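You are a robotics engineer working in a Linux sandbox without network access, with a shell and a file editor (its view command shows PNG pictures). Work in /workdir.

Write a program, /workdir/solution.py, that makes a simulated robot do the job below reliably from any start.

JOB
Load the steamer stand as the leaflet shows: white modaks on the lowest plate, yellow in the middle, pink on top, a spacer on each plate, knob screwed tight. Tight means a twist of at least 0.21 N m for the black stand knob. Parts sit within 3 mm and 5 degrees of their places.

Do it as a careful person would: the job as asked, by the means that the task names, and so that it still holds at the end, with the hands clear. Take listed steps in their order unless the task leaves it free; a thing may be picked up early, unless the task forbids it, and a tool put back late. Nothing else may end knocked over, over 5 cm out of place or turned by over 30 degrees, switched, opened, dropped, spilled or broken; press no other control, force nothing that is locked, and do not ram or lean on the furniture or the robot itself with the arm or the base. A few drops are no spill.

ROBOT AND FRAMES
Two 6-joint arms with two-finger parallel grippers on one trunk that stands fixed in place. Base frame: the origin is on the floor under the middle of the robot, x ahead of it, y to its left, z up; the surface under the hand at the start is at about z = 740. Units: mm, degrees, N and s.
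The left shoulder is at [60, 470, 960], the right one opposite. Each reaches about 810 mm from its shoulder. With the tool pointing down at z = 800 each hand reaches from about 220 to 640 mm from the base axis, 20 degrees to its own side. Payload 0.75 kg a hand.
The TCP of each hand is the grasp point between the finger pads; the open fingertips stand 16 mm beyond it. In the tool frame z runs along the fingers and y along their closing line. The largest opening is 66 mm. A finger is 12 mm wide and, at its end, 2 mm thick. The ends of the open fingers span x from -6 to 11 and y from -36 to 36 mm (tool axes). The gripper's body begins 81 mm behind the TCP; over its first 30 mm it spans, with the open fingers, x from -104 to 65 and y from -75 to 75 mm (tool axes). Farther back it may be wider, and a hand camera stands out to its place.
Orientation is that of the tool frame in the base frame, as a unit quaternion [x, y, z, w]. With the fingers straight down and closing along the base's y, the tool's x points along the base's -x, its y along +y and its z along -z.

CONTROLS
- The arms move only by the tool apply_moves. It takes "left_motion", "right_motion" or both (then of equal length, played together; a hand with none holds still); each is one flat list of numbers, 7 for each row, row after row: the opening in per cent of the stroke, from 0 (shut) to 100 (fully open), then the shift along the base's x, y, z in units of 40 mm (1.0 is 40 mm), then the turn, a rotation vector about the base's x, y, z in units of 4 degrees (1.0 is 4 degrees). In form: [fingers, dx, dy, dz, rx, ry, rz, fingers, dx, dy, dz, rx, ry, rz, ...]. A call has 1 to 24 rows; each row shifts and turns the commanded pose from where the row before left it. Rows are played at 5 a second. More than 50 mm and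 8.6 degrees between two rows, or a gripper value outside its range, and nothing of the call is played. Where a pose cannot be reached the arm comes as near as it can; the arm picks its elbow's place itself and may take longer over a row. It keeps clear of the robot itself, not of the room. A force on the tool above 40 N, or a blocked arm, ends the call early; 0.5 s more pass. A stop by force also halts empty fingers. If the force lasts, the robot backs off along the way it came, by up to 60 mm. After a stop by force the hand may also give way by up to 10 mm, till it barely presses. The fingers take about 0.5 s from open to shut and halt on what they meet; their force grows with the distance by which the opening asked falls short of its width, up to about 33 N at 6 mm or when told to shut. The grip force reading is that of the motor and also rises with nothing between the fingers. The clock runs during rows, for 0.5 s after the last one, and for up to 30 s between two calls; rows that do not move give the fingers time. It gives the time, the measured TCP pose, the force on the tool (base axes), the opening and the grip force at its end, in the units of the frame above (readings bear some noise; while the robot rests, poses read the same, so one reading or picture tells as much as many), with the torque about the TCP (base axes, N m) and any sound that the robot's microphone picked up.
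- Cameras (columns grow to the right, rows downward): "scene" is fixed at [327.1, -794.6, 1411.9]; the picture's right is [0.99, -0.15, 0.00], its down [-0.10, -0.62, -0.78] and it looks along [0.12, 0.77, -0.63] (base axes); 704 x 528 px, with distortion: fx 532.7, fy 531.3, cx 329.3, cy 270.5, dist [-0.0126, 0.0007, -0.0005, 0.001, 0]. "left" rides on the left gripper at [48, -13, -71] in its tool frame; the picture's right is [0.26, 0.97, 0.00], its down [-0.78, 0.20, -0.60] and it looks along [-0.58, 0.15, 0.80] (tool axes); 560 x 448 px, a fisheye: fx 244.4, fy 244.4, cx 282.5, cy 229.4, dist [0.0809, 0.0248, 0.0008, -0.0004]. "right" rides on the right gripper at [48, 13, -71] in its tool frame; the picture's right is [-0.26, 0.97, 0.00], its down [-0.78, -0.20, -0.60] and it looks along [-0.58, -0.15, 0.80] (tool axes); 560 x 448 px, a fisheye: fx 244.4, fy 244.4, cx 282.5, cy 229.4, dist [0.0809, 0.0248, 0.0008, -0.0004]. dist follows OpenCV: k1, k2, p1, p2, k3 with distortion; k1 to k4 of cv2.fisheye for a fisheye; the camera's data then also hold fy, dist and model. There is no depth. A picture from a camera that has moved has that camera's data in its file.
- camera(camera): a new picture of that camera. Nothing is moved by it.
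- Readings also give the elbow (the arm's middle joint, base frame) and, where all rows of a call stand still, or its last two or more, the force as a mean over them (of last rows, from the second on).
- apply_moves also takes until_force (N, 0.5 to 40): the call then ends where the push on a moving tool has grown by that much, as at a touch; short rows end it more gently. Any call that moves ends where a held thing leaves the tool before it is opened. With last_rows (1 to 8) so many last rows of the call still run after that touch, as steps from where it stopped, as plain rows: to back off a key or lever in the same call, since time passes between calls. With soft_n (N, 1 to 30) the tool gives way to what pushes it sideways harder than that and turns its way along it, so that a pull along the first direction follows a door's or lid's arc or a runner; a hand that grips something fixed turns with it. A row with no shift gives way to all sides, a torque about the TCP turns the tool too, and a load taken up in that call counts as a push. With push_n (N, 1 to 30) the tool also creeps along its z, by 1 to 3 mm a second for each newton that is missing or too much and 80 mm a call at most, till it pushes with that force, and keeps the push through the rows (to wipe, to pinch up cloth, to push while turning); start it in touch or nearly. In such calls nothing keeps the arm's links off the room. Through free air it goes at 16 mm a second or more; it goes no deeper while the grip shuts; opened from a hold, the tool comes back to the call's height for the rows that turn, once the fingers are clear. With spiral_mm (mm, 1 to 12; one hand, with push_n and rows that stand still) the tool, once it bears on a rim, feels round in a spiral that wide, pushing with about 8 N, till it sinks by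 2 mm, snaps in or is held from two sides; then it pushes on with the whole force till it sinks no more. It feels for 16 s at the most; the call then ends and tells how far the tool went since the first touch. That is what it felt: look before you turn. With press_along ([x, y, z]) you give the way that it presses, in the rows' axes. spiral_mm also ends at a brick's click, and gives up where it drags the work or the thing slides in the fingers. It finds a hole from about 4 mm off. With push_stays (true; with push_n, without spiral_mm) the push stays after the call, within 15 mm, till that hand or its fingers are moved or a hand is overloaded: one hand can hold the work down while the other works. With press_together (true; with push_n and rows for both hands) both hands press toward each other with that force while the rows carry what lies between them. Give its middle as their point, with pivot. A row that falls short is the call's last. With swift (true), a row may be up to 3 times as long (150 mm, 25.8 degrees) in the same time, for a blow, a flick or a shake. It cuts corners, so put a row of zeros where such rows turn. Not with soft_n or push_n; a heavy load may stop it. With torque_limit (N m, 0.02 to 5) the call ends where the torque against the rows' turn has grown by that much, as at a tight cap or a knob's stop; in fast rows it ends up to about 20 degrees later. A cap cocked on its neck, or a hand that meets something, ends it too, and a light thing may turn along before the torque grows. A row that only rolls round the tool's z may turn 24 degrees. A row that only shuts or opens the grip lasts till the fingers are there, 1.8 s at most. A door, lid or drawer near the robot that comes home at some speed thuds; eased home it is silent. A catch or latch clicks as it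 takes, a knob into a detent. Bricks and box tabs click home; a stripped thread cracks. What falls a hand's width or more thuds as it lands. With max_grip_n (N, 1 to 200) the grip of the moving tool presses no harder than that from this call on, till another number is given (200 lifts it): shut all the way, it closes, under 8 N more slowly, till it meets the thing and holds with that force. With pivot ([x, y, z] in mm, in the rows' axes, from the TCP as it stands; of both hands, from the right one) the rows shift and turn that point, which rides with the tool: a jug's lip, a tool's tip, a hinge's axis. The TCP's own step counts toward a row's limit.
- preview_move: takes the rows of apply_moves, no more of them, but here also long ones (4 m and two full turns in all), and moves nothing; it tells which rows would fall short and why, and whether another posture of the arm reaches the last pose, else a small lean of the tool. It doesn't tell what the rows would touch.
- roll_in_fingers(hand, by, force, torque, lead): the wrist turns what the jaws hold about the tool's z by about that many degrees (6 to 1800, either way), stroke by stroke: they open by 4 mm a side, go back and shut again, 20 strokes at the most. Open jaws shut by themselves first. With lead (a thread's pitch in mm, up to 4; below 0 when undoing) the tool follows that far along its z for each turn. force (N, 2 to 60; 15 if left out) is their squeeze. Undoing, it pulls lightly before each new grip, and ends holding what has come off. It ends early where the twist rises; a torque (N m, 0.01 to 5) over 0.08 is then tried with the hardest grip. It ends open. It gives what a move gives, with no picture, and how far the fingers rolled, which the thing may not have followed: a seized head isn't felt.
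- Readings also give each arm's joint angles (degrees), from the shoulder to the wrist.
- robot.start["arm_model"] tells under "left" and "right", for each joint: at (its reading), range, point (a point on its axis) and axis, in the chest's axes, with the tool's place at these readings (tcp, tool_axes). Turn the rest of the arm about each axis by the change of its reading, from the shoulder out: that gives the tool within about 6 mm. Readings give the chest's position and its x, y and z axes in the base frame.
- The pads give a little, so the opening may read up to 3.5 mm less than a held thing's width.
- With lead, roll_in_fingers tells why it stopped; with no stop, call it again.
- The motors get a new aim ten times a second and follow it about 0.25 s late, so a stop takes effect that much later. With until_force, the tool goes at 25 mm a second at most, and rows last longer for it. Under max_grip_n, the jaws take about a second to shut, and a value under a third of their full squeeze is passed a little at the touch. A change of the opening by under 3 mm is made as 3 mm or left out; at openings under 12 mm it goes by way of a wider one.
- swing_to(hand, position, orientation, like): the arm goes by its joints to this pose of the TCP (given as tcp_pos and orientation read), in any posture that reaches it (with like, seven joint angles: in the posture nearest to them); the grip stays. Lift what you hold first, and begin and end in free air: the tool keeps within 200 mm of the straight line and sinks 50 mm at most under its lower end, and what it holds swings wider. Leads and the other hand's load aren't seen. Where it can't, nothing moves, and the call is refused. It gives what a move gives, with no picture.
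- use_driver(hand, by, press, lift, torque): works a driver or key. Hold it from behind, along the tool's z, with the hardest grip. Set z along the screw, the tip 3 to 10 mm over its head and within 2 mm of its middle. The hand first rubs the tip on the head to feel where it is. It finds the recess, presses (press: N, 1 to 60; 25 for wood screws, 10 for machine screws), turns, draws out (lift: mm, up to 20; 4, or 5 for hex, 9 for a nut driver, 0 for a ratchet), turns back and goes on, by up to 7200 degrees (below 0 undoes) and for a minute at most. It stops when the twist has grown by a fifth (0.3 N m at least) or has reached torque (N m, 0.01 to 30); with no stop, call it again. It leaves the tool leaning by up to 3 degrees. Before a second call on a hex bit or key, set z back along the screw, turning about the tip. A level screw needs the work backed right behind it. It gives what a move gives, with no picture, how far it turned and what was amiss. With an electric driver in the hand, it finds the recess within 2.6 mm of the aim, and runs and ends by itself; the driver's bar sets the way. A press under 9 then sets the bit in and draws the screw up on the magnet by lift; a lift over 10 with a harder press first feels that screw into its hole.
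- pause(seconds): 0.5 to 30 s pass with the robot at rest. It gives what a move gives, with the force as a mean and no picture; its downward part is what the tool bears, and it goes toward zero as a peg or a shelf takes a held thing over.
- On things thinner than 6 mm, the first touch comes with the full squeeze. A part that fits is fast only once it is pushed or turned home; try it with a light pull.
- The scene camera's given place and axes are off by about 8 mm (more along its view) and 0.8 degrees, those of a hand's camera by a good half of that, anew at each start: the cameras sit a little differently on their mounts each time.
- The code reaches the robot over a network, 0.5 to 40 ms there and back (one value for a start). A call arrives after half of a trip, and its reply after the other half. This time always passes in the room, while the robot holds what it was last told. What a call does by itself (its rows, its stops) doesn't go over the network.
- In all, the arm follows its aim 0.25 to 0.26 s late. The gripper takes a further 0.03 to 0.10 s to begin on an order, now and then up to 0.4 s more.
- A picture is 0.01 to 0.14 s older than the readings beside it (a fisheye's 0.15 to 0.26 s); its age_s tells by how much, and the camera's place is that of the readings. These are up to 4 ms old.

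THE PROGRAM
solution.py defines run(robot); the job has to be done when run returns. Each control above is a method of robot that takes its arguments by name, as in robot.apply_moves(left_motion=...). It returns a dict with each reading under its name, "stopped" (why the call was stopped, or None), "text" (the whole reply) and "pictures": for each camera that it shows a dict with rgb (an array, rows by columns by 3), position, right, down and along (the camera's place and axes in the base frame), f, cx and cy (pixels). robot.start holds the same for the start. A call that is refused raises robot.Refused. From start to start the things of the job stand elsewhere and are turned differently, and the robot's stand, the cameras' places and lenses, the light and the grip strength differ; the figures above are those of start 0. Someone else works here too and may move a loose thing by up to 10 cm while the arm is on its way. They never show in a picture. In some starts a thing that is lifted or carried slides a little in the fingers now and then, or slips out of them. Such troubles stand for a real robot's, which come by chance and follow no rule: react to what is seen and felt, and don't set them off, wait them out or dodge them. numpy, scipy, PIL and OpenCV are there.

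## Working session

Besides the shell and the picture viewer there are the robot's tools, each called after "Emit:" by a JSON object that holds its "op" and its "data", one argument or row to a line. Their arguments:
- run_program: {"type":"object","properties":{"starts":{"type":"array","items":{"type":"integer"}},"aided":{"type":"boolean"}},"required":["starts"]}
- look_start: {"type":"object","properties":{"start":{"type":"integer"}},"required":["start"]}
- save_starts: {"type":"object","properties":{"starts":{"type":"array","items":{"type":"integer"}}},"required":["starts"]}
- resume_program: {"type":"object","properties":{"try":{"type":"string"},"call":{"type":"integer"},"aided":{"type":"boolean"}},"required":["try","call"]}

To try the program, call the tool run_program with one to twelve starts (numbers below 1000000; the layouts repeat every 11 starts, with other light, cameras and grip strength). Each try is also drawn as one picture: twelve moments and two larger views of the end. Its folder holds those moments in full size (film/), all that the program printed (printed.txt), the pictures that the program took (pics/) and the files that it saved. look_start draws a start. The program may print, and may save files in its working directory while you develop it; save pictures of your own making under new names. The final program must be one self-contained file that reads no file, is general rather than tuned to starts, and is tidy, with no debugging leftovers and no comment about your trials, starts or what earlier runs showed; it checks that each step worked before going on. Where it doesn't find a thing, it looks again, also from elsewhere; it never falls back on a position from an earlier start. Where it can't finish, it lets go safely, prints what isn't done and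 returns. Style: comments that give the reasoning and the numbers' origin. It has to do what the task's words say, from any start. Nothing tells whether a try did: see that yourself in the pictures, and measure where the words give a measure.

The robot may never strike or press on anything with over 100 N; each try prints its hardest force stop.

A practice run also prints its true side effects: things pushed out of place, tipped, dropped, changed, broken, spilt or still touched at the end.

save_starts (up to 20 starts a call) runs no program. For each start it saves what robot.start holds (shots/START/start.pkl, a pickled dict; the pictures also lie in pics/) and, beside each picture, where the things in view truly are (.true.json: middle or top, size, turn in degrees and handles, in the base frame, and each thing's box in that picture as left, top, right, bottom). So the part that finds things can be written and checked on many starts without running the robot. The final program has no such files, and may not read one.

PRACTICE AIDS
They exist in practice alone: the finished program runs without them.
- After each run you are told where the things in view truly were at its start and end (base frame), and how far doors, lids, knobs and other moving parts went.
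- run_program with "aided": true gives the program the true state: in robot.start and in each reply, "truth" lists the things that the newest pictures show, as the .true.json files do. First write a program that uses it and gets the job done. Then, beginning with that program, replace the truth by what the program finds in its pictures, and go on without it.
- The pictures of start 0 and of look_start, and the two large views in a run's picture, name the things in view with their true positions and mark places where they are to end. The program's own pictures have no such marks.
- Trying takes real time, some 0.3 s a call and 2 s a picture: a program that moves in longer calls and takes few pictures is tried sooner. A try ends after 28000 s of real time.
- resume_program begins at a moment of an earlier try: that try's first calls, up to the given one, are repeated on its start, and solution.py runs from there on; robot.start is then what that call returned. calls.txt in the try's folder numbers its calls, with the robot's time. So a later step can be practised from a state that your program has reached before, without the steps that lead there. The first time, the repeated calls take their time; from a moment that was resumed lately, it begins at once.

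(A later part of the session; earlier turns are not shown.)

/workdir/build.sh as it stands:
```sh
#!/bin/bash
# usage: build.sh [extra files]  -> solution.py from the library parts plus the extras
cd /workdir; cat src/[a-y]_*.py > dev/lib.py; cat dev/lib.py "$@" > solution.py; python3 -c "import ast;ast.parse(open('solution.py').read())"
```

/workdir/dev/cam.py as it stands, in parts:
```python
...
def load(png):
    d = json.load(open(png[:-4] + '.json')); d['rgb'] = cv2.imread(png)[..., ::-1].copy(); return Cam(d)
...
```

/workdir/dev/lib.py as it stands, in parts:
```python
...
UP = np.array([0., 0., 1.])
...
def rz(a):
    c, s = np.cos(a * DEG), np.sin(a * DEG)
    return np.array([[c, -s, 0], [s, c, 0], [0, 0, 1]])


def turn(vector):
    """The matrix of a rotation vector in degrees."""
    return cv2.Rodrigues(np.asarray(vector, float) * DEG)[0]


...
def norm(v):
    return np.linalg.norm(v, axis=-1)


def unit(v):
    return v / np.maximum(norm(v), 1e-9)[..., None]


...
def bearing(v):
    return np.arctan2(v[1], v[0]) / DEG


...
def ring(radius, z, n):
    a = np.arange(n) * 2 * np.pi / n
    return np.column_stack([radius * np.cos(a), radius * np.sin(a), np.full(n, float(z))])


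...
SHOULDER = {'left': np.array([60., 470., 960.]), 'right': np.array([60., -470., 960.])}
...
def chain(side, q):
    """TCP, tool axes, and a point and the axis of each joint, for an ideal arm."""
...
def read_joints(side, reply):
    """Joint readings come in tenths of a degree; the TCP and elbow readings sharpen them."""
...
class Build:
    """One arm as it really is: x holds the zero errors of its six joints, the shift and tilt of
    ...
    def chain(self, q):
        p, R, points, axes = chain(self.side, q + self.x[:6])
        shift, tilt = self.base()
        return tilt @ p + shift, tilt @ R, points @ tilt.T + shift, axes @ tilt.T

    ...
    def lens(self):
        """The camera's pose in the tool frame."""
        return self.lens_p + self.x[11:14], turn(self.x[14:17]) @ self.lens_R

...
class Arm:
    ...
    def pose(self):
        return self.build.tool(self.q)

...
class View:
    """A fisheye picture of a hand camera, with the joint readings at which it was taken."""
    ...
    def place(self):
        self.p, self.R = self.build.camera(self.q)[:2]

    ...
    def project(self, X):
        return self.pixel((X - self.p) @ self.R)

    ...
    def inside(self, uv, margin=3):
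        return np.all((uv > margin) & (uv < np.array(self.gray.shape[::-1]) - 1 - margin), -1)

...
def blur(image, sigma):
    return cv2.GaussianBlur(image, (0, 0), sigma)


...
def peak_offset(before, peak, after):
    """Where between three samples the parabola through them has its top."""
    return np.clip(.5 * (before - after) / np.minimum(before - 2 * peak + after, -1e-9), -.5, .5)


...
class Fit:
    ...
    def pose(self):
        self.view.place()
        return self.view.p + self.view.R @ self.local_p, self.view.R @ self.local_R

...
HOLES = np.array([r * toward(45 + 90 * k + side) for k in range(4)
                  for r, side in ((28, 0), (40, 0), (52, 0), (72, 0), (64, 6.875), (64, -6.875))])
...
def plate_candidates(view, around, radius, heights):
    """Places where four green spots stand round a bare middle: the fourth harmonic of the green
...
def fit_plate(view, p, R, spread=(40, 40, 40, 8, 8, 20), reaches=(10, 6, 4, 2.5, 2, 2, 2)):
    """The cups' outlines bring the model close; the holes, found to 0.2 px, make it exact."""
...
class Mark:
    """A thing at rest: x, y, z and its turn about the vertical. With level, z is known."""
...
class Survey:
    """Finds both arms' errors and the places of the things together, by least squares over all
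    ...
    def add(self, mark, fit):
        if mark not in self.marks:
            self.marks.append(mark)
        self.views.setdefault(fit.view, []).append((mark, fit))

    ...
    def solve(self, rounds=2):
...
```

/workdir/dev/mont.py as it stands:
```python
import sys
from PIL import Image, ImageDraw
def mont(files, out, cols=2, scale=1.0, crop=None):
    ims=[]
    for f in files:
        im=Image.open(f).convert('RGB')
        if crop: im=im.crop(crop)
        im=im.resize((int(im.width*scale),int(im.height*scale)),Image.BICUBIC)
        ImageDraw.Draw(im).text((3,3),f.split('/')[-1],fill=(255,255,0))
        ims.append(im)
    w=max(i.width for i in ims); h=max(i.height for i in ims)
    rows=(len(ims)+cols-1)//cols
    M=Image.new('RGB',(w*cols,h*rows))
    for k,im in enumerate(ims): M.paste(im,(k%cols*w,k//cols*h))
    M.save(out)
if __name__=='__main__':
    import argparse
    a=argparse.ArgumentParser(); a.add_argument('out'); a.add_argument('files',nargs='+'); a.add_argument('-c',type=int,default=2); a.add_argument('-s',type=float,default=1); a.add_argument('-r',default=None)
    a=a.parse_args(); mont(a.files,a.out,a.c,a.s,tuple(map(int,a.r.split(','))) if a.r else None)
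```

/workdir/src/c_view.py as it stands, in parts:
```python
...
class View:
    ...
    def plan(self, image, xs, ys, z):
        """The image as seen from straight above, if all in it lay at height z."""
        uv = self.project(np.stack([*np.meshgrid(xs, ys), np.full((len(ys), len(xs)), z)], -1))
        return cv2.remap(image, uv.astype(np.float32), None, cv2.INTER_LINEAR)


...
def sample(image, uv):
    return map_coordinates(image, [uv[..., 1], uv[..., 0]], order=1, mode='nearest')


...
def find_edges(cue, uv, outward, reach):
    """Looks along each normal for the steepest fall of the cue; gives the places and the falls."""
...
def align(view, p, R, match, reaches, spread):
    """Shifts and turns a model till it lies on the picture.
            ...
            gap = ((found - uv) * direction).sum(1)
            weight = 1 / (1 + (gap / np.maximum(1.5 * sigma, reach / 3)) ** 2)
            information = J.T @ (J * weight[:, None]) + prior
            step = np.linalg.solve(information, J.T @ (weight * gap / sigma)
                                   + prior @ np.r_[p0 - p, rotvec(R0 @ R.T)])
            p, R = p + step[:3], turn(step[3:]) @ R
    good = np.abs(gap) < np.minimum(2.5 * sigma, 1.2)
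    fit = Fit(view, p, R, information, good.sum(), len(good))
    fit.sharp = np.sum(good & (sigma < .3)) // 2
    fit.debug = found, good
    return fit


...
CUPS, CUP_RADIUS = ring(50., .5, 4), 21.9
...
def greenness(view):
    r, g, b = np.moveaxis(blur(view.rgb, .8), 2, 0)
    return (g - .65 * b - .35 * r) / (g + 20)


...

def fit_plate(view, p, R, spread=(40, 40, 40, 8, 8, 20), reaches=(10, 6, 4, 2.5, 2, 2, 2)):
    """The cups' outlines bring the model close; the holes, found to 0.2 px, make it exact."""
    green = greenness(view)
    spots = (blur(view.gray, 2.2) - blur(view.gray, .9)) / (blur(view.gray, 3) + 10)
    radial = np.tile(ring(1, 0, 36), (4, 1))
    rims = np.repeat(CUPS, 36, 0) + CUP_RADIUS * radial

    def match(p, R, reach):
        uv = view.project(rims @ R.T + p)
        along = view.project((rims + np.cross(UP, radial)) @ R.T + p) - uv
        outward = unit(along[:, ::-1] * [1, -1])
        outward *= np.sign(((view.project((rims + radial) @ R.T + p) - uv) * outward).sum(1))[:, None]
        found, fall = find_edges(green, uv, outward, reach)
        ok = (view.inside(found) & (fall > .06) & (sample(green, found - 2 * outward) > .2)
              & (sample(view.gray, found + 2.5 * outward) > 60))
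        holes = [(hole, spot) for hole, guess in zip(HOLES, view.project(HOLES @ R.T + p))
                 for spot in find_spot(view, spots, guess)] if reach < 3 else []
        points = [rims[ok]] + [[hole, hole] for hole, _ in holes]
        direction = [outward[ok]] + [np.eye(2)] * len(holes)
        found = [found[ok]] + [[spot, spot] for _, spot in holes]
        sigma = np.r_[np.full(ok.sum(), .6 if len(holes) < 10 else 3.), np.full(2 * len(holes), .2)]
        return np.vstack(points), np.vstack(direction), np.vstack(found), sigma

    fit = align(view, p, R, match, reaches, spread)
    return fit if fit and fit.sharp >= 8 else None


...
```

View /workdir/v/m.png

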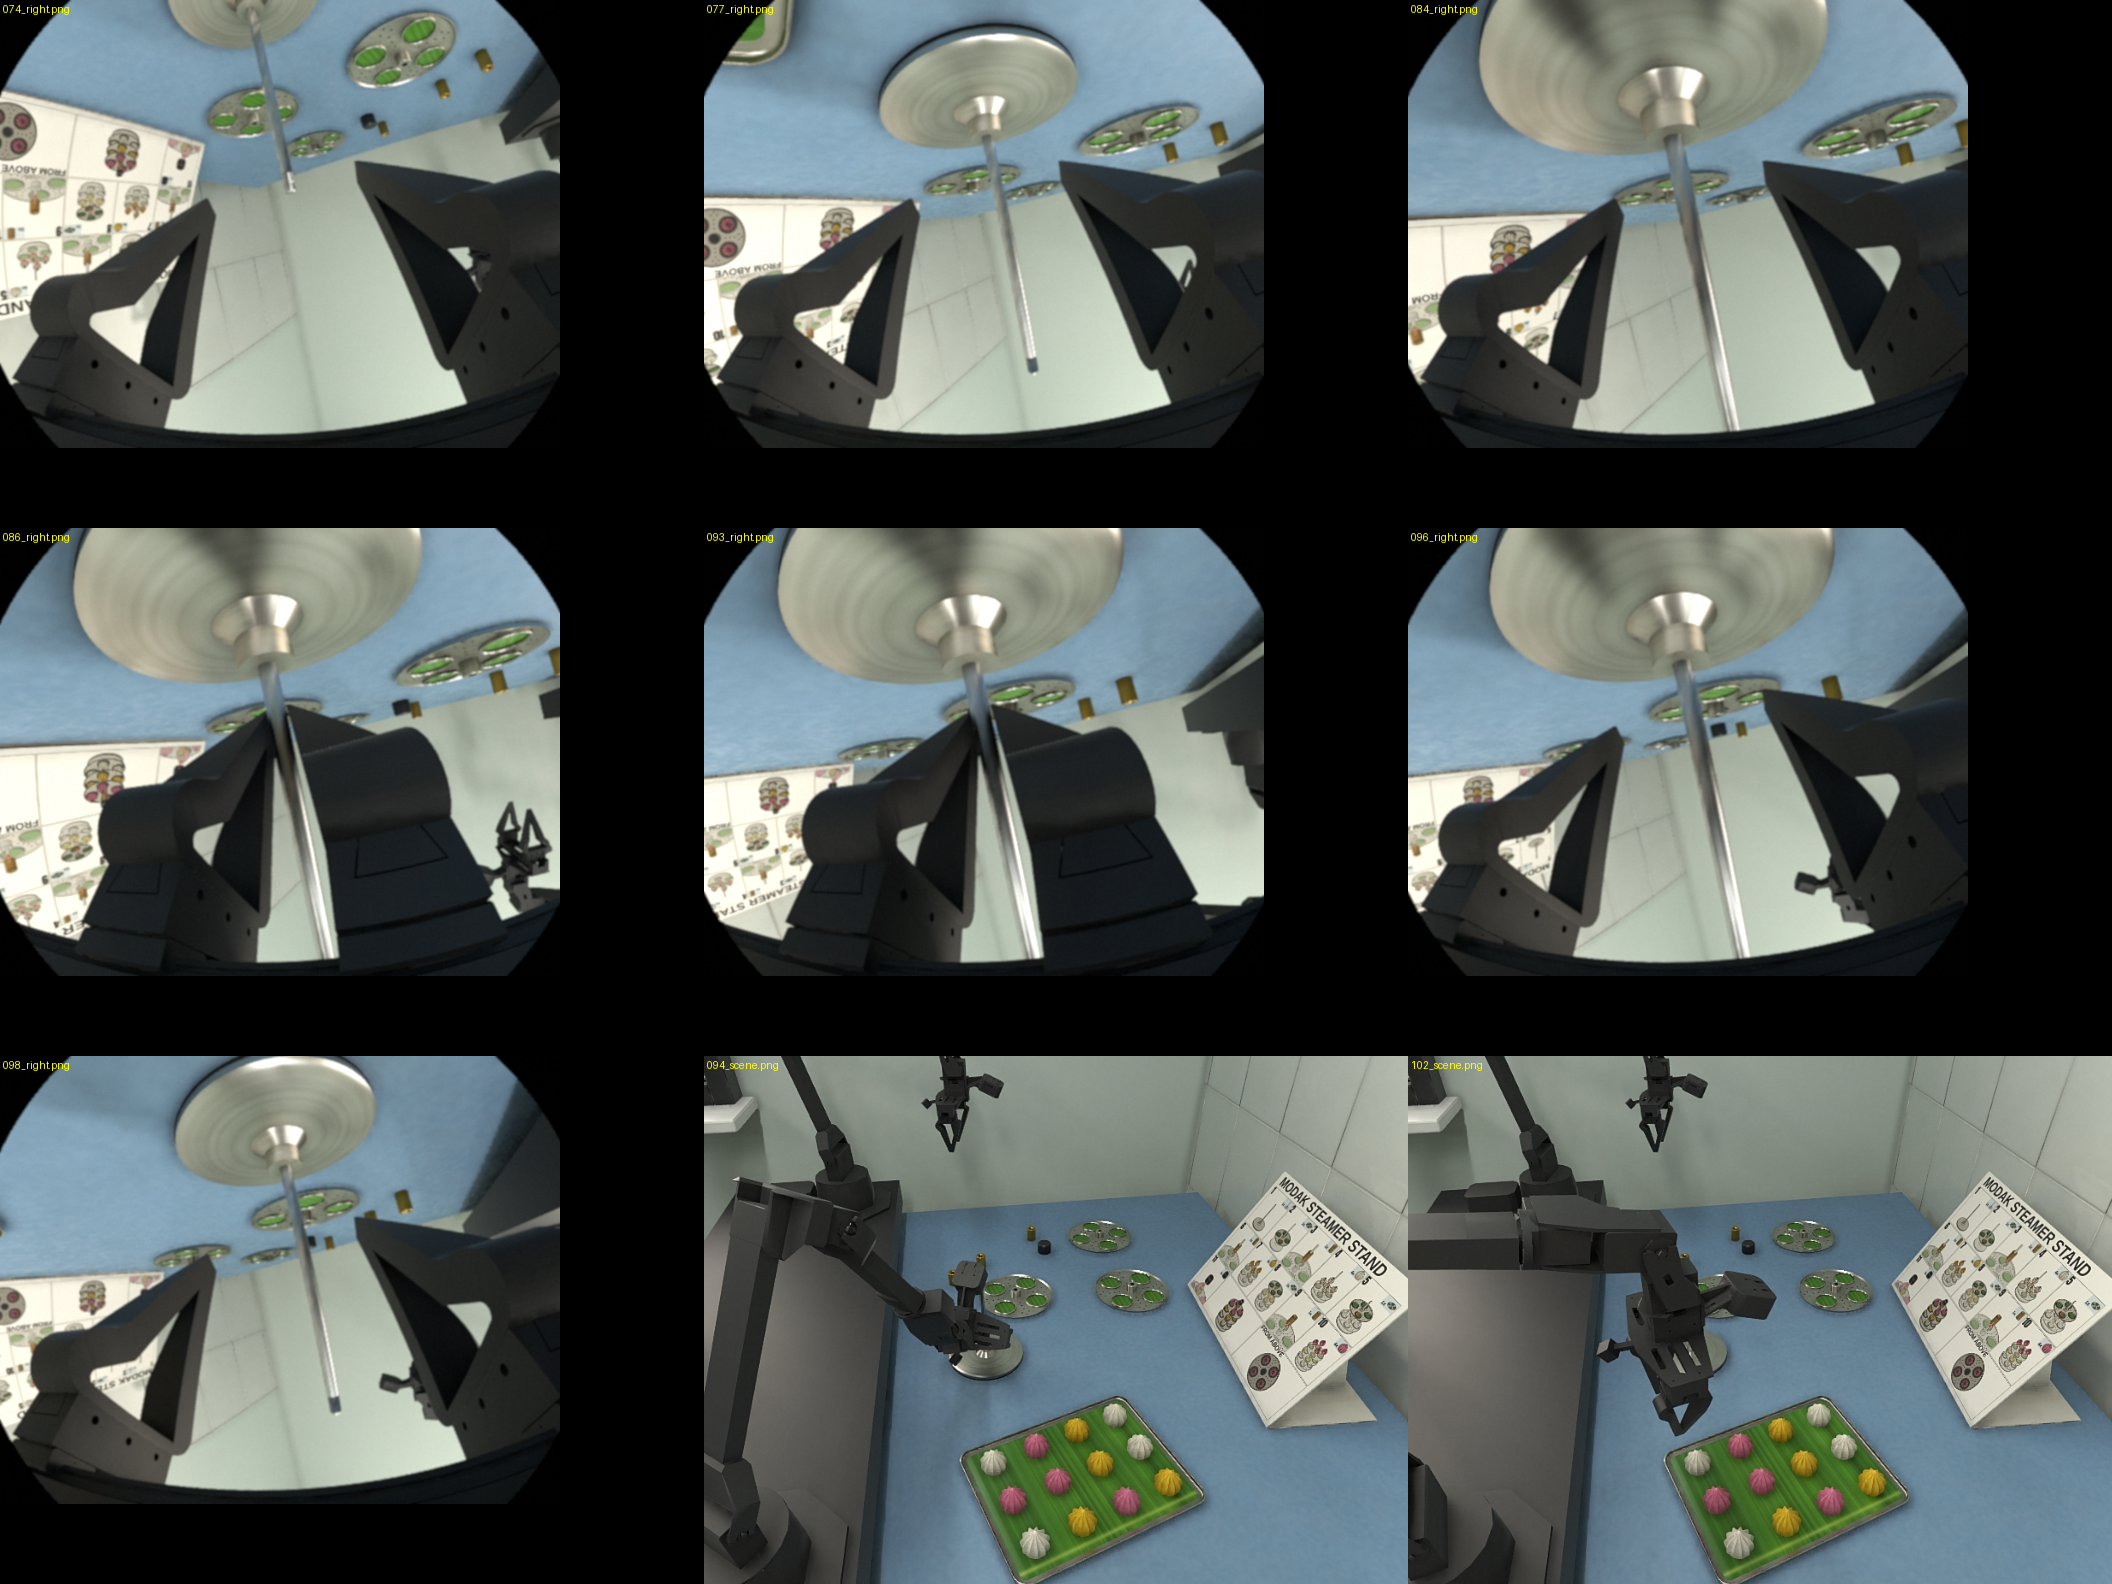

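```bash
cd /workdir/dev; cat > t2.py <<'E'
from lib import *
import pickle,time
np.set_printoptions(precision=2, suppress=True, linewidth=200)
def views(s):
    st=pickle.load(open(f'../shots/{s}/start.pkl','rb')); B={h:Build(h,st) for h in SHOULDER}
    if s==0:
        return B,[View(l[2]['pictures'][l[1]],B[l[1]],l[3],l[4]) for l in pickle.load(open('../runs/009_start0/log.pkl','rb')) if l[0] in('high','cal')]
    return B,[View(l[3]['pictures'][l[1]],B[l[1]],read_joints(l[1],l[4]),66) for l in pickle.load(open(f'../runs/007_start{s}/log.pkl','rb')) if l[0]=='cam' and l[2]=='pose']
def calib(s,step=1):
    B,V=views(s); S=Survey(list(B.values())); marks=[]
    for v in V[::step]:
        v.place()
        c=plate_candidates(v,np.array([550,200.]),450,[742] if sum(vv.build is v.build for vv in S.views)>2 else [712,742,772])
        for f in (fit_plate(v,*x) for x in c):
            if not f or f.sharp<12: continue
            p,R=f.pose(); m=[m for m in marks if norm(m.p[:2]-p[:2])<80]
            if not m: m=[Mark(p,bearing(R[:,0]),742,True)]; marks+=m
            S.add(m[0],f)
        if S.views: S.solve(2)
    S.solve(3)
    return B,V,S,marks
if __name__=='__main__':
  for s in (0,6,8):
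    B,V,S,marks=calib(s); rec=[]
    pickle.dump(({h:B[h].x for h in B},[m.x for m in marks]),open(f'calx{s}.pkl','wb'))
    print(s,'chi',np.percentile([f.chi for L in S.views.values() for m,f in L],[25,50,75,90,99]))
    for v,L in S.views.items():
        for m,f in L:
            p,R=f.pose(); uv=v.project(HOLES@R.T+p); size=3*244/norm(HOLES@R.T+p-v.p)
            spots=(blur(v.gray,2.2)-blur(v.gray,.9))/(blur(v.gray,3)+10)
            for g,sz in zip(uv,size):
                if not v.inside(g,6): continue
                u,w=np.round(g).astype(int)-2; j,i=np.unravel_index(spots[w:w+5,u:u+5].argmax(),(5,5)); u+=i; w+=j; near=spots[w-1:w+2,u-1:u+2]; gray=v.gray[w-3:w+4,u-3:u+4]
                if gray.min()<.25*gray.max() or gray.max()<50: continue
                e=np.array([u+peak_offset(*near[1]),w+peak_offset(*near[:,1])])-g
                rec.append((v.build.side=='left',sz,near[1,1],norm(e)))
    rec=np.array(rec)
    for side in (1,0):
      r=rec[rec[:,0]==side]
      for lo,hi in ((0,.005),(.005,.01),(.01,.015),(.015,.02),(.02,.03),(.03,.05),(.05,1)):
        k=(r[:,2]>=lo)&(r[:,2]<hi)
        if k.sum(): print('  ',side,lo,hi,k.sum(),'size',np.median(r[k,1]).round(1),'err pct',np.percentile(r[k,3],[50,75,90]))
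E
python3 t2.py; cd ..; python3 dev/mont.py v/m.png $(ls runs/007_start6/pics/*left.png | sed -n '3p;9p') runs/009_start0/pics/{017_left,061_right}.png -c 2 -s 1.5
```

```text
0 chi [0.59 0.94 1.7  1.99 3.95]
   1 0.005 0.01 1 size 1.3 err pct [0.53 0.53 0.53]
   1 0.01 0.015 3 size 1.4 err pct [3.23 3.45 3.59]
   1 0.015 0.02 1 size 1.5 err pct [3.37 3.37 3.37]
   1 0.02 0.03 18 size 1.5 err pct [0.25 0.46 2.41]
   1 0.03 0.05 40 size 1.6 err pct [0.24 0.44 3.14]
   1 0.05 1 377 size 2.1 err pct [0.11 0.18 0.37]
   0 0.005 0.01 2 size 1.6 err pct [1.39 1.82 2.08]
   0 0.01 0.015 3 size 1.7 err pct [0.83 0.84 0.84]
   0 0.015 0.02 5 size 1.5 err pct [0.49 2.39 2.59]
   0 0.02 0.03 11 size 1.5 err pct [0.4  0.95 2.92]
   0 0.03 0.05 27 size 1.6 err pct [0.25 0.45 0.59]
   0 0.05 1 188 size 2.6 err pct [0.12 0.2  0.45]
6 chi [0.22 0.48 0.9  1.24 6.07]
   1 0 0.005 2 size 1.9 err pct [1.36 1.84 2.12]
   1 0.01 0.015 1 size 1.7 err pct [2.94 2.94 2.94]
   1 0.015 0.02 2 size 1.8 err pct [0.42 0.54 0.61]
   1 0.02 0.03 3 size 1.8 err pct [0.13 2.09 3.26]
   1 0.03 0.05 5 size 1.7 err pct [0.24 0.27 0.32]
   1 0.05 1 553 size 2.6 err pct [0.11 0.17 0.27]
   0 0 0.005 1 size 1.9 err pct [3.88 3.88 3.88]
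   0 0.02 0.03 2 size 1.9 err pct [0.2  0.24 0.27]
   0 0.03 0.05 5 size 1.8 err pct [0.88 3.33 3.53]
   0 0.05 1 502 size 3.1 err pct [0.09 0.14 0.22]
8 chi [0.12 0.25 0.39 1.53 9.26]
   1 0 0.005 1 size 3.9 err pct [3.51 3.51 3.51]
   1 0.005 0.01 1 size 1.8 err pct [0.92 0.92 0.92]
   1 0.01 0.015 1 size 1.7 err pct [0.68 0.68 0.68]
   1 0.015 0.02 2 size 2.3 err pct [2.07 2.97 3.51]
   1 0.02 0.03 10 size 1.8 err pct [0.4  0.88 3.03]
   1 0.03 0.05 20 size 1.9 err pct [0.25 0.3  0.34]
   1 0.05 1 781 size 3.2 err pct [0.1  0.15 0.23]
   0 0 0.005 1 size 1.5 err pct [3.78 3.78 3.78]
   0 0.01 0.015 2 size 1.7 err pct [3.49 3.59 3.65]
   0 0.015 0.02 6 size 1.7 err pct [1.71 3.07 3.41]
   0 0.02 0.03 10 size 1.8 err pct [0.25 0.36 0.57]
   0 0.03 0.05 42 size 1.8 err pct [0.3  0.49 2.44]
   0 0.05 1 667 size 2.9 err pct [0.1  0.15 0.25]
```

View /workdir/v/m.png

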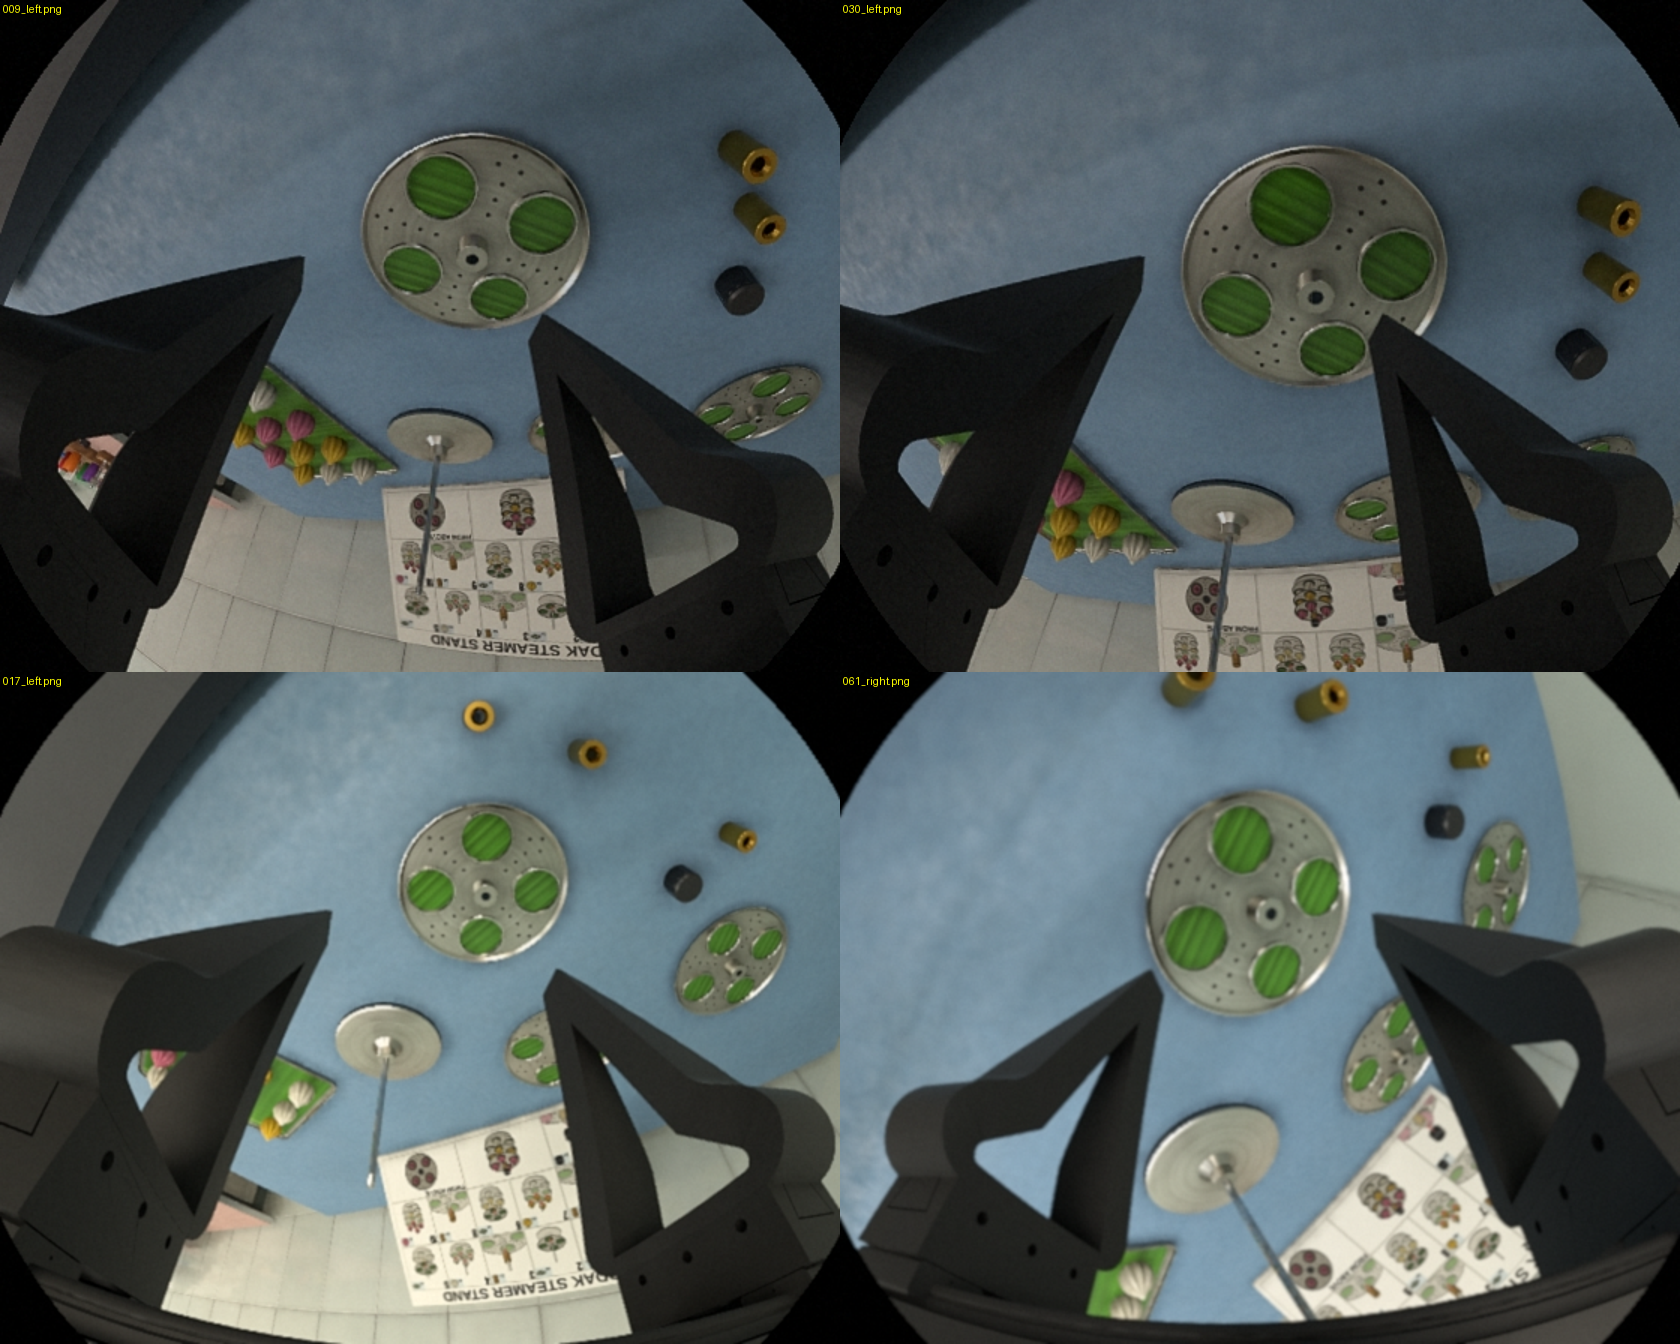

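```bash
cd /workdir/src; python3 - <<'E'
f='c_view.py'; s=open(f).read()
a=s.index('def fit_plate(')
s=s[:a]+'''def find_holes(view, p, R, reach):
    """Each hole is sought in a patch of the plate's own plane, where it is a dark 3 mm spot from
    any side. Gives the holes found, their pixels and the uncertainty of these."""
    t = np.arange(-7, 7.1, .5)
    patch = np.stack([*np.meshgrid(t, t), np.zeros((len(t), len(t)))], -1)
    uv = view.project((HOLES[:, None, None] + patch) @ R.T + p)
    gray = cv2.remap(view.gray, uv.reshape(-1, len(t), 2).astype(np.float32), None,
                     cv2.INTER_CUBIC).reshape(uv.shape[:3])
    fine, wide = (np.exp(-.5 * ((t[:, None] - t) / sigma) ** 2) for sigma in (1., 2.2))
    fine, wide = (G @ gray @ G.T / np.outer(G.sum(1), G.sum(1)) for G in (fine, wide))
    spots, mid, found = (wide - fine) / (wide + 10), len(t) // 2, []
    for hole, spot, shade, pixels in zip(HOLES, spots, gray, uv):
        near = (norm(pixels - pixels[mid, mid]) < reach + .5) & (norm(patch) < 4)
        j, i = np.unravel_index(np.where(near, spot, -1).argmax(), spot.shape)
        around = shade[np.abs(norm(patch - patch[j, i]) - 3.2) < .3]
        if (view.inside(pixels[j, i]) and spot[j, i] >= max(.012, spot[j - 1:j + 2, i - 1:i + 2].max())
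                and around.min() > .6 * around.max() > 20):
            shift = .5 * np.array([peak_offset(*spot[j, i - 1:i + 2]), peak_offset(*spot[j - 1:j + 2, i]), 0])
            found.append((hole, view.project(R @ (hole + patch[j, i] + shift) + p), .12 + .004 / spot[j, i]))
    return found


def fit_plate(view, p, R, spread=(40, 40, 40, 8, 8, 20), reaches=(10, 6, 4, 2.5, 2, 1.5, 1.5)):
    """The cups' outlines bring the model close; the holes, found to 0.2 px, make it exact."""
    green = greenness(view)
    radial = np.tile(ring(1, 0, 36), (4, 1))
    rims = np.repeat(CUPS, 36, 0) + CUP_RADIUS * radial

    def match(p, R, reach):
        uv = view.project(rims @ R.T + p)
        along = view.project((rims + np.cross(UP, radial)) @ R.T + p) - uv
        outward = unit(along[:, ::-1] * [1, -1])
        outward *= np.sign(((view.project((rims + radial) @ R.T + p) - uv) * outward).sum(1))[:, None]
        found, fall = find_edges(green, uv, outward, reach)
        ok = (view.inside(found) & (fall > .06) & (sample(green, found - 2 * outward) > .2)
              & (sample(view.gray, found + 2.5 * outward) > 45))
        holes = find_holes(view, p, R, reach) if reach < 3 else []
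        points = [rims[ok]] + [[hole, hole] for hole, _, _ in holes]
        direction = [outward[ok]] + [np.eye(2)] * len(holes)
        found = [found[ok]] + [[spot, spot] for _, spot, _ in holes]
        sigma = [np.full(ok.sum(), .6 if len(holes) < 8 else 4.)] + [[s, s] for _, _, s in holes]
        return np.vstack(points), np.vstack(direction), np.vstack(found), np.concatenate(sigma)

    fit = align(view, p, R, match, reaches, spread)
    return fit if fit and fit.sharp >= 8 else None
'''
s=s.replace("fit.sharp = np.sum(good & (sigma < .3)) // 2","fit.sharp = np.sum((good & (sigma < .5))[::-1][:len(good) // 2 * 2].reshape(-1, 2).all(1))").replace("fit.debug = found, good","fit.debug = found, good, gap, sigma")
s=s.replace("return cv2.remap(image, uv.astype(np.float32), None, cv2.INTER_LINEAR)","return cv2.remap(image, uv.astype(np.float32), None, cv2.INTER_LINEAR)")
open(f,'w').write(s)
E
cd ..; ./build.sh; cd dev; cat > t3.py <<'E'
from t2 import *
for s in (0,6,8):
    t=time.time(); B,V,S,marks=calib(s); F=[f for L in S.views.values() for m,f in L]
    pickle.dump(({h:B[h].x for h in B},[m.x for m in marks]),open(f'calx{s}.pkl','wb'))
    print(s,len(V),len(F),'t %.1f'%(time.time()-t),'chi',np.percentile([f.chi for f in F],[25,50,75,90,99]),'sharp',np.percentile([f.sharp for f in F],[10,25,50,75]))
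    z=np.concatenate([(f.debug[2]/f.debug[3])[f.debug[3]<.5] for f in F]); print('   normalised dot gaps',np.percentile(np.abs(z),[50,68,95,99]))
    for f in F:
        if f.chi>2.5: print('    ',f.view.build.side,f.sharp,'dist',norm(f.local_p).round(),'chi',f.chi.round(1))
    for h in B: print('  ',B[h].x)
E
python3 t3.py
```

```text
0 20 33 t 5.1 chi [0.35 0.88 1.7  2.04 4.87] sharp [17.2 20.  23.  24. ]
   normalised dot gaps [0.36 0.53 1.32 2.62]
     left 23 dist 426.0 chi 5.0
     left 24 dist 399.0 chi 4.5
     right 17 dist 452.0 chi 3.1
   [ 1.32  0.22 -0.11 -0.9   3.65  1.43  2.77  1.16 -2.06  0.07 -0.12 -0.06 -4.56 -5.55 -0.05 -0.29  0.1 ]
   [ 0.66  0.29  0.31  0.85 -3.4   0.05 -2.77 -1.16  1.01  0.27 -0.22  1.83  1.03 -5.75  0.09  0.34 -0.01]
6 54 75 t 13.0 chi [0.22 0.43 1.13 2.13 8.55] sharp [16. 20. 23. 24.]
   normalised dot gaps [0.32 0.5  1.2  2.23]
     left 16 dist 240.0 chi 2.8
     left 24 dist 255.0 chi 2.6
     left 16 dist 240.0 chi 2.7
     left 24 dist 191.0 chi 18.2
     left 23 dist 189.0 chi 2.6
     right 15 dist 614.0 chi 5.1
   [ 0.17  0.03 -0.27 -4.11 -4.37 -3.69  1.52  1.01 -1.14 -0.26  0.14  3.11 -0.69  2.3  -0.61 -0.16 -0.1 ]
   [-0.65  0.74 -0.48 -1.96  0.47  2.94 -1.52 -1.01 -3.02 -0.01 -0.44 -0.07 -2.3   2.1   0.12 -0.04  0.11]
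8 54 77 t 12.6 chi [ 0.16  0.3   0.57  1.16 30.67] sharp [14.6 21.  23.  24. ]
   normalised dot gaps [0.34 0.53 1.29 2.44]
     right 12 dist 384.0 chi 26.7
     right 12 dist 443.0 chi 43.2
   [-0.16  0.32 -0.1  -2.18  0.21  2.33  2.1   1.13 -1.67 -0.11 -0.28 -1.73 -0.41  9.   -0.14 -0.2   0.08]
   [-0.46  0.11  0.09 -0.79  2.22  2.63 -2.1  -1.13 -1.9   0.02 -0.07  4.76 -0.56 -1.75  0.31  0.09  0.1 ]
```

```bash
cd /workdir/dev; cat > t4.py <<'E'
from t2 import *
from scipy.optimize import least_squares
import sys
def levers(h,q):
    p,R,P,A=chain(h,q); e,w=P[2],P[3]
    pts=[(P[0]+(e-P[0])*.65,.8,1),(e+(w-e)*.45,.65,2),(w+(p-w)*.4+R[:,0]*-15,.75,5)]
    t=np.zeros(6)
    for c,m,last in pts:
        for k in range(last+1): t[k]+=np.cross((c-P[k])/1000,[0,0,-9.81*m])@A[k]
    return t
out={}
for s in (0,6,8):
    B,V,S,marks=calib(s); D=[]; prev={}
    for v in V:
        h=v.build.side; d=np.sign(v.q-prev.get(h,v.q))*(np.abs(v.q-prev.get(h,v.q))>.3); prev[h]=v.q
        for m,f in S.views.get(v,[]):
            if f.sharp<16: continue
            p,R=f.pose(); H=find_holes(v,p,R,1.); 
            k=np.round((bearing(R[:,0])-m.x[3])/90); 
            D.append(dict(h=h,q=v.q,d=d,tau=levers(h,v.q),m=marks.index(m),X=np.array([x[0] for x in H]),k=k,uv=np.array([x[1] for x in H]),sg=np.array([x[2] for x in H]),lp=f.local_p,lR=f.local_R,f=v.focal,c=v.centre,dist=v.dist,vid=V.index(v)))
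    out[s]=(B,[m.x for m in marks],D)
pickle.dump(out,open('ba.pkl','wb'))
E
python3 t4.py; cat > t5.py <<'E'
from lib import *
import pickle
from scipy.optimize import least_squares
np.set_printoptions(precision=2, suppress=True, linewidth=200)
out=pickle.load(open('ba.pkl','rb'))
def pix(X,f,c,k):
    r=np.hypot(X[:,0],X[:,1]); a=np.arctan2(r,X[:,2]); return X[:,:2]*(a*np.polyval([*k[::-1],1],a*a)/r)[:,None]*f+c
# 1: hole geometry from free poses
D=[d for s in out for d in out[s][2] if norm(d['lp'])<260 and len(d['X'])>20]
res=np.zeros((6,3)); N=[np.eye(3)*1e-3 for _ in range(6)]
for d in D:
    def r(x): return (pix(d['X']@(turn(x[3:])@d['lR']).T+d['lp']+x[:3],d['f'],d['c'],d['dist'])-d['uv']).ravel()
    x=least_squares(r,np.zeros(6),loss='soft_l1',f_scale=.2).x; e=r(x).reshape(-1,2); R=turn(x[3:])@d['lR']
    for X,ee in zip(d['X'],e):
        i=norm(HOLES-X).argmin()%6; u=unit(X); Bm=np.column_stack([u,np.cross(UP,u),UP])
        J=np.column_stack([(pix(((X+Bm[:,k]*.01)@R.T+d['lp']+x[:3])[None],d['f'],d['c'],d['dist'])-pix((X@R.T+d['lp']+x[:3])[None],d['f'],d['c'],d['dist']))[0]/.01 for k in range(3)])
        if norm(ee)<.5: N[i]+=J.T@J; res[i]-=J.T@ee
print(len(D),[np.linalg.solve(N[i],res[i]) for i in range(6)])
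for s in out:
  B,M,D0=out[s]
  for h in ('left','right'):
    D=[d for d in D0 if d['h']==h]; b=B[h]; x0=b.x.copy(); print('==',s,h,len(D))
    for name,use in (('base',''),('intr','i'),('backlash','b'),('flex','f'),('len','l'),('gain','g'),('all','ibflg')):
        sig=np.r_[Build.SPREAD,np.array([.01,.01,3,3,.02,.01])*('i' in use),np.full(6,.2)*('b' in use),np.array([0,.3,.3,1,1,0])*('f' in use),np.array([2,2,2,2])*('l' in use),np.full(6,.01)*('g' in use),[1,1,.3,.3]*3]
        act=np.nonzero(sig)[0]
        def r(u,full=False):
            x=np.zeros(len(sig)); x[act]=u*sig[act]; b.x=x[:17]; E=[]
            for d in D:
                q=d['q']+x[23:29]*d['d']+x[29:35]*d['tau']+x[39:45]*(d['q']-[0,30,80,0,50,0])
                p,R,P,A=b.chain(q); p=p+x[35]*unit(P[2]-P[0])+x[36]*unit(P[3]-P[2])+x[37]*A[1]+x[38]*np.cross(A[3],A[4]); lp,lR=b.lens()
                m=M[d['m']]+x[45+4*d['m']:49+4*d['m']]
                X=(d['X']@rz(m[3]+90*d['k']).T+m[:3]-p-R@lp)@(R@lR)
                E.append((pix(X,d['f']*(1+x[17]+np.array([0,x[18]*.2])),d['c']+x[19:21],d['dist']+[x[21],x[22],0,0])-d['uv']))
            return (E,x) if full else np.r_[np.vstack(E).ravel()/.5,u]
        u0=np.zeros(len(sig)); u0[:17]=x0/sig[:17]
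        o=least_squares(r,u0[act],loss='soft_l1',max_nfev=6); E,x=r(o.x,True)
        print('%-9s'%name,'px rms %.3f'%np.sqrt(np.mean(np.minimum(np.vstack(E)**2,4))),x[17:23]*[100,100,1,1,1,1] if 'i' in use else '',x[23:29] if 'b' in use else '',x[29:35] if 'f' in use else '',x[35:39] if 'l' in use else '',x[39:45]*100 if 'g' in use else '')
E
python3 t5.py
```

```text
90 [array([ 0.  , -0.01, -0.01]), array([-0.  ,  0.  , -0.01]), array([-0.01, -0.  , -0.01]), array([-0.01,  0.  ,  0.03]), array([ 0., -0., -0.]), array([0.01, 0.  , 0.  ])]
== 0 left 18
base      px rms 0.598     
intr      px rms 0.556 [-1.03  0.24  0.97 -1.48  0.01  0.  ]    
backlash  px rms 0.583  [-0.    0.01  0.01  0.    0.05  0.18]   
flex      px rms 0.544   [ 0.   -0.02 -0.03  0.1   1.35  0.  ]  
len       px rms 0.481    [-3.91 -1.52  0.63  3.02] 
gain      px rms 0.508     [ 0.24 -0.21 -0.64 -0.39  0.21 -0.1 ]
all       px rms 0.295 [ 0.48  1.59  0.61 -1.16 -0.    0.  ] [-0.03 -0.09 -0.06  0.   -0.14  0.15] [ 0.    0.05 -0.5  -0.27  1.15  0.  ] [-1.92  1.52  0.23  1.19] [-0.24  0.04 -0.7   0.36  1.48 -0.05]
== 0 right 12
base      px rms 0.479     
intr      px rms 0.461 [-0.32 -1.86 -2.81 -0.21 -0.    0.01]    
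backlash  px rms 0.202  [-0.01  0.12  0.    0.15 -0.   -0.01]   
flex      px rms 0.349   [ 0.    0.12  3.13 -0.28 -4.1   0.  ]  
len       px rms 0.230    [ -0.52 -10.64  -0.11   7.3 ] 
gain      px rms 0.248     [-0.49 -0.3  -1.63 -0.5   1.15 -0.03]
all       px rms 0.159 [ 0.03 -0.04 -0.11  0.14  0.   -0.  ] [-0.02  0.06 -0.    0.05  0.01 -0.05] [ 0.   -0.01 -0.   -0.83  0.03  0.  ] [-1.85 -0.22 -0.27  3.44] [-0.3  -0.03 -0.2  -0.25  0.42  0.1 ]
== 6 left 43
base      px rms 0.500     
intr      px rms 0.488 [ 0.35 -0.48 -1.7   0.49  0.   -0.  ]    
backlash  px rms 0.486  [ 0.    0.   -0.01 -0.01 -0.01 -0.06]   
flex      px rms 0.426   [ 0.   -0.04  0.04  0.   -0.98  0.  ]  
len       px rms 0.429    [ 0.83 -1.28 -1.97  2.19] 
gain      px rms 0.387     [ 0.1   0.5   0.47 -0.78  0.84 -0.11]
all       px rms 0.285 [ 0.19 -0.22 -2.31 -0.35  0.   -0.  ] [ 0.    0.01 -0.01  0.   -0.02 -0.02] [ 0.   -0.15  0.06 -0.4  -0.27  0.  ] [-3.55 -8.05 -0.6   2.64] [ 0.85  2.21  1.29 -0.57 -0.01  0.03]
== 6 right 26
base      px rms 0.199     
intr      px rms 0.194 [-0.23 -0.51 -0.67 -0.68 -0.    0.  ]    
backlash  px rms 0.173  [-0.   -0.01 -0.01 -0.02 -0.01 -0.01]   
flex      px rms 0.197   [ 0.    0.02 -0.04  0.01 -0.07  0.  ]  
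len       px rms 0.196    [ 0.79  0.49 -0.2   0.24] 
gain      px rms 0.194     [ 0.11  0.35  0.17 -0.08  0.18  0.  ]
all       px rms 0.160 [-0.19 -0.53 -0.82 -0.79 -0.    0.  ] [-0.   -0.01 -0.02 -0.02 -0.01 -0.01] [ 0.    0.04 -0.14 -0.19  0.15  0.  ] [-0.07 -0.11 -0.64 -0.35] [ 0.29 -0.18 -0.12 -0.2   0.15  0.03]
== 8 left 35
base      px rms 0.185     
intr      px rms 0.173 [ 0.23  0.15 -0.81 -0.81 -0.   -0.  ]    
backlash  px rms 0.176  [-0.01  0.    0.01  0.   -0.01 -0.01]   
flex      px rms 0.181   [ 0.    0.02 -0.03 -0.24 -0.02  0.  ]  
len       px rms 0.182    [ 0.29  0.32  0.1  -0.22] 
gain      px rms 0.179     [0.09 0.18 0.1  0.27 0.09 0.01]
all       px rms 0.162 [ 0.18 -0.15 -0.85 -0.5  -0.   -0.  ] [-0.    0.01  0.01  0.   -0.   -0.01] [ 0.    0.05 -0.03 -0.11 -0.01  0.  ] [ 0.45  0.46 -0.07 -0.25] [ 0.01 -0.28 -0.03  0.13  0.12  0.05]
== 8 right 33
base      px rms 0.195     
intr      px rms 0.185 [ 0.2  -0.94 -1.02 -0.41 -0.   -0.  ]    
backlash  px rms 0.188  [-0.    0.    0.01  0.01  0.01  0.01]   
flex      px rms 0.185   [ 0.   -0.    0.03 -0.32 -0.26  0.  ]  
len       px rms 0.184    [-0.87 -0.18  1.27  0.22] 
gain      px rms 0.187     [-0.35 -0.12 -0.04  0.04  0.1   0.04]
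all       px rms 0.160 [ 0.01 -1.07 -1.18 -0.03  0.   -0.  ] [-0.    0.01  0.01  0.01  0.01 -0.  ] [ 0.    0.05 -0.04 -0.25 -0.22  0.  ] [-0.64  0.25  0.25  0.54] [-0.12 -0.28 -0.14  0.   -0.14  0.03]
```

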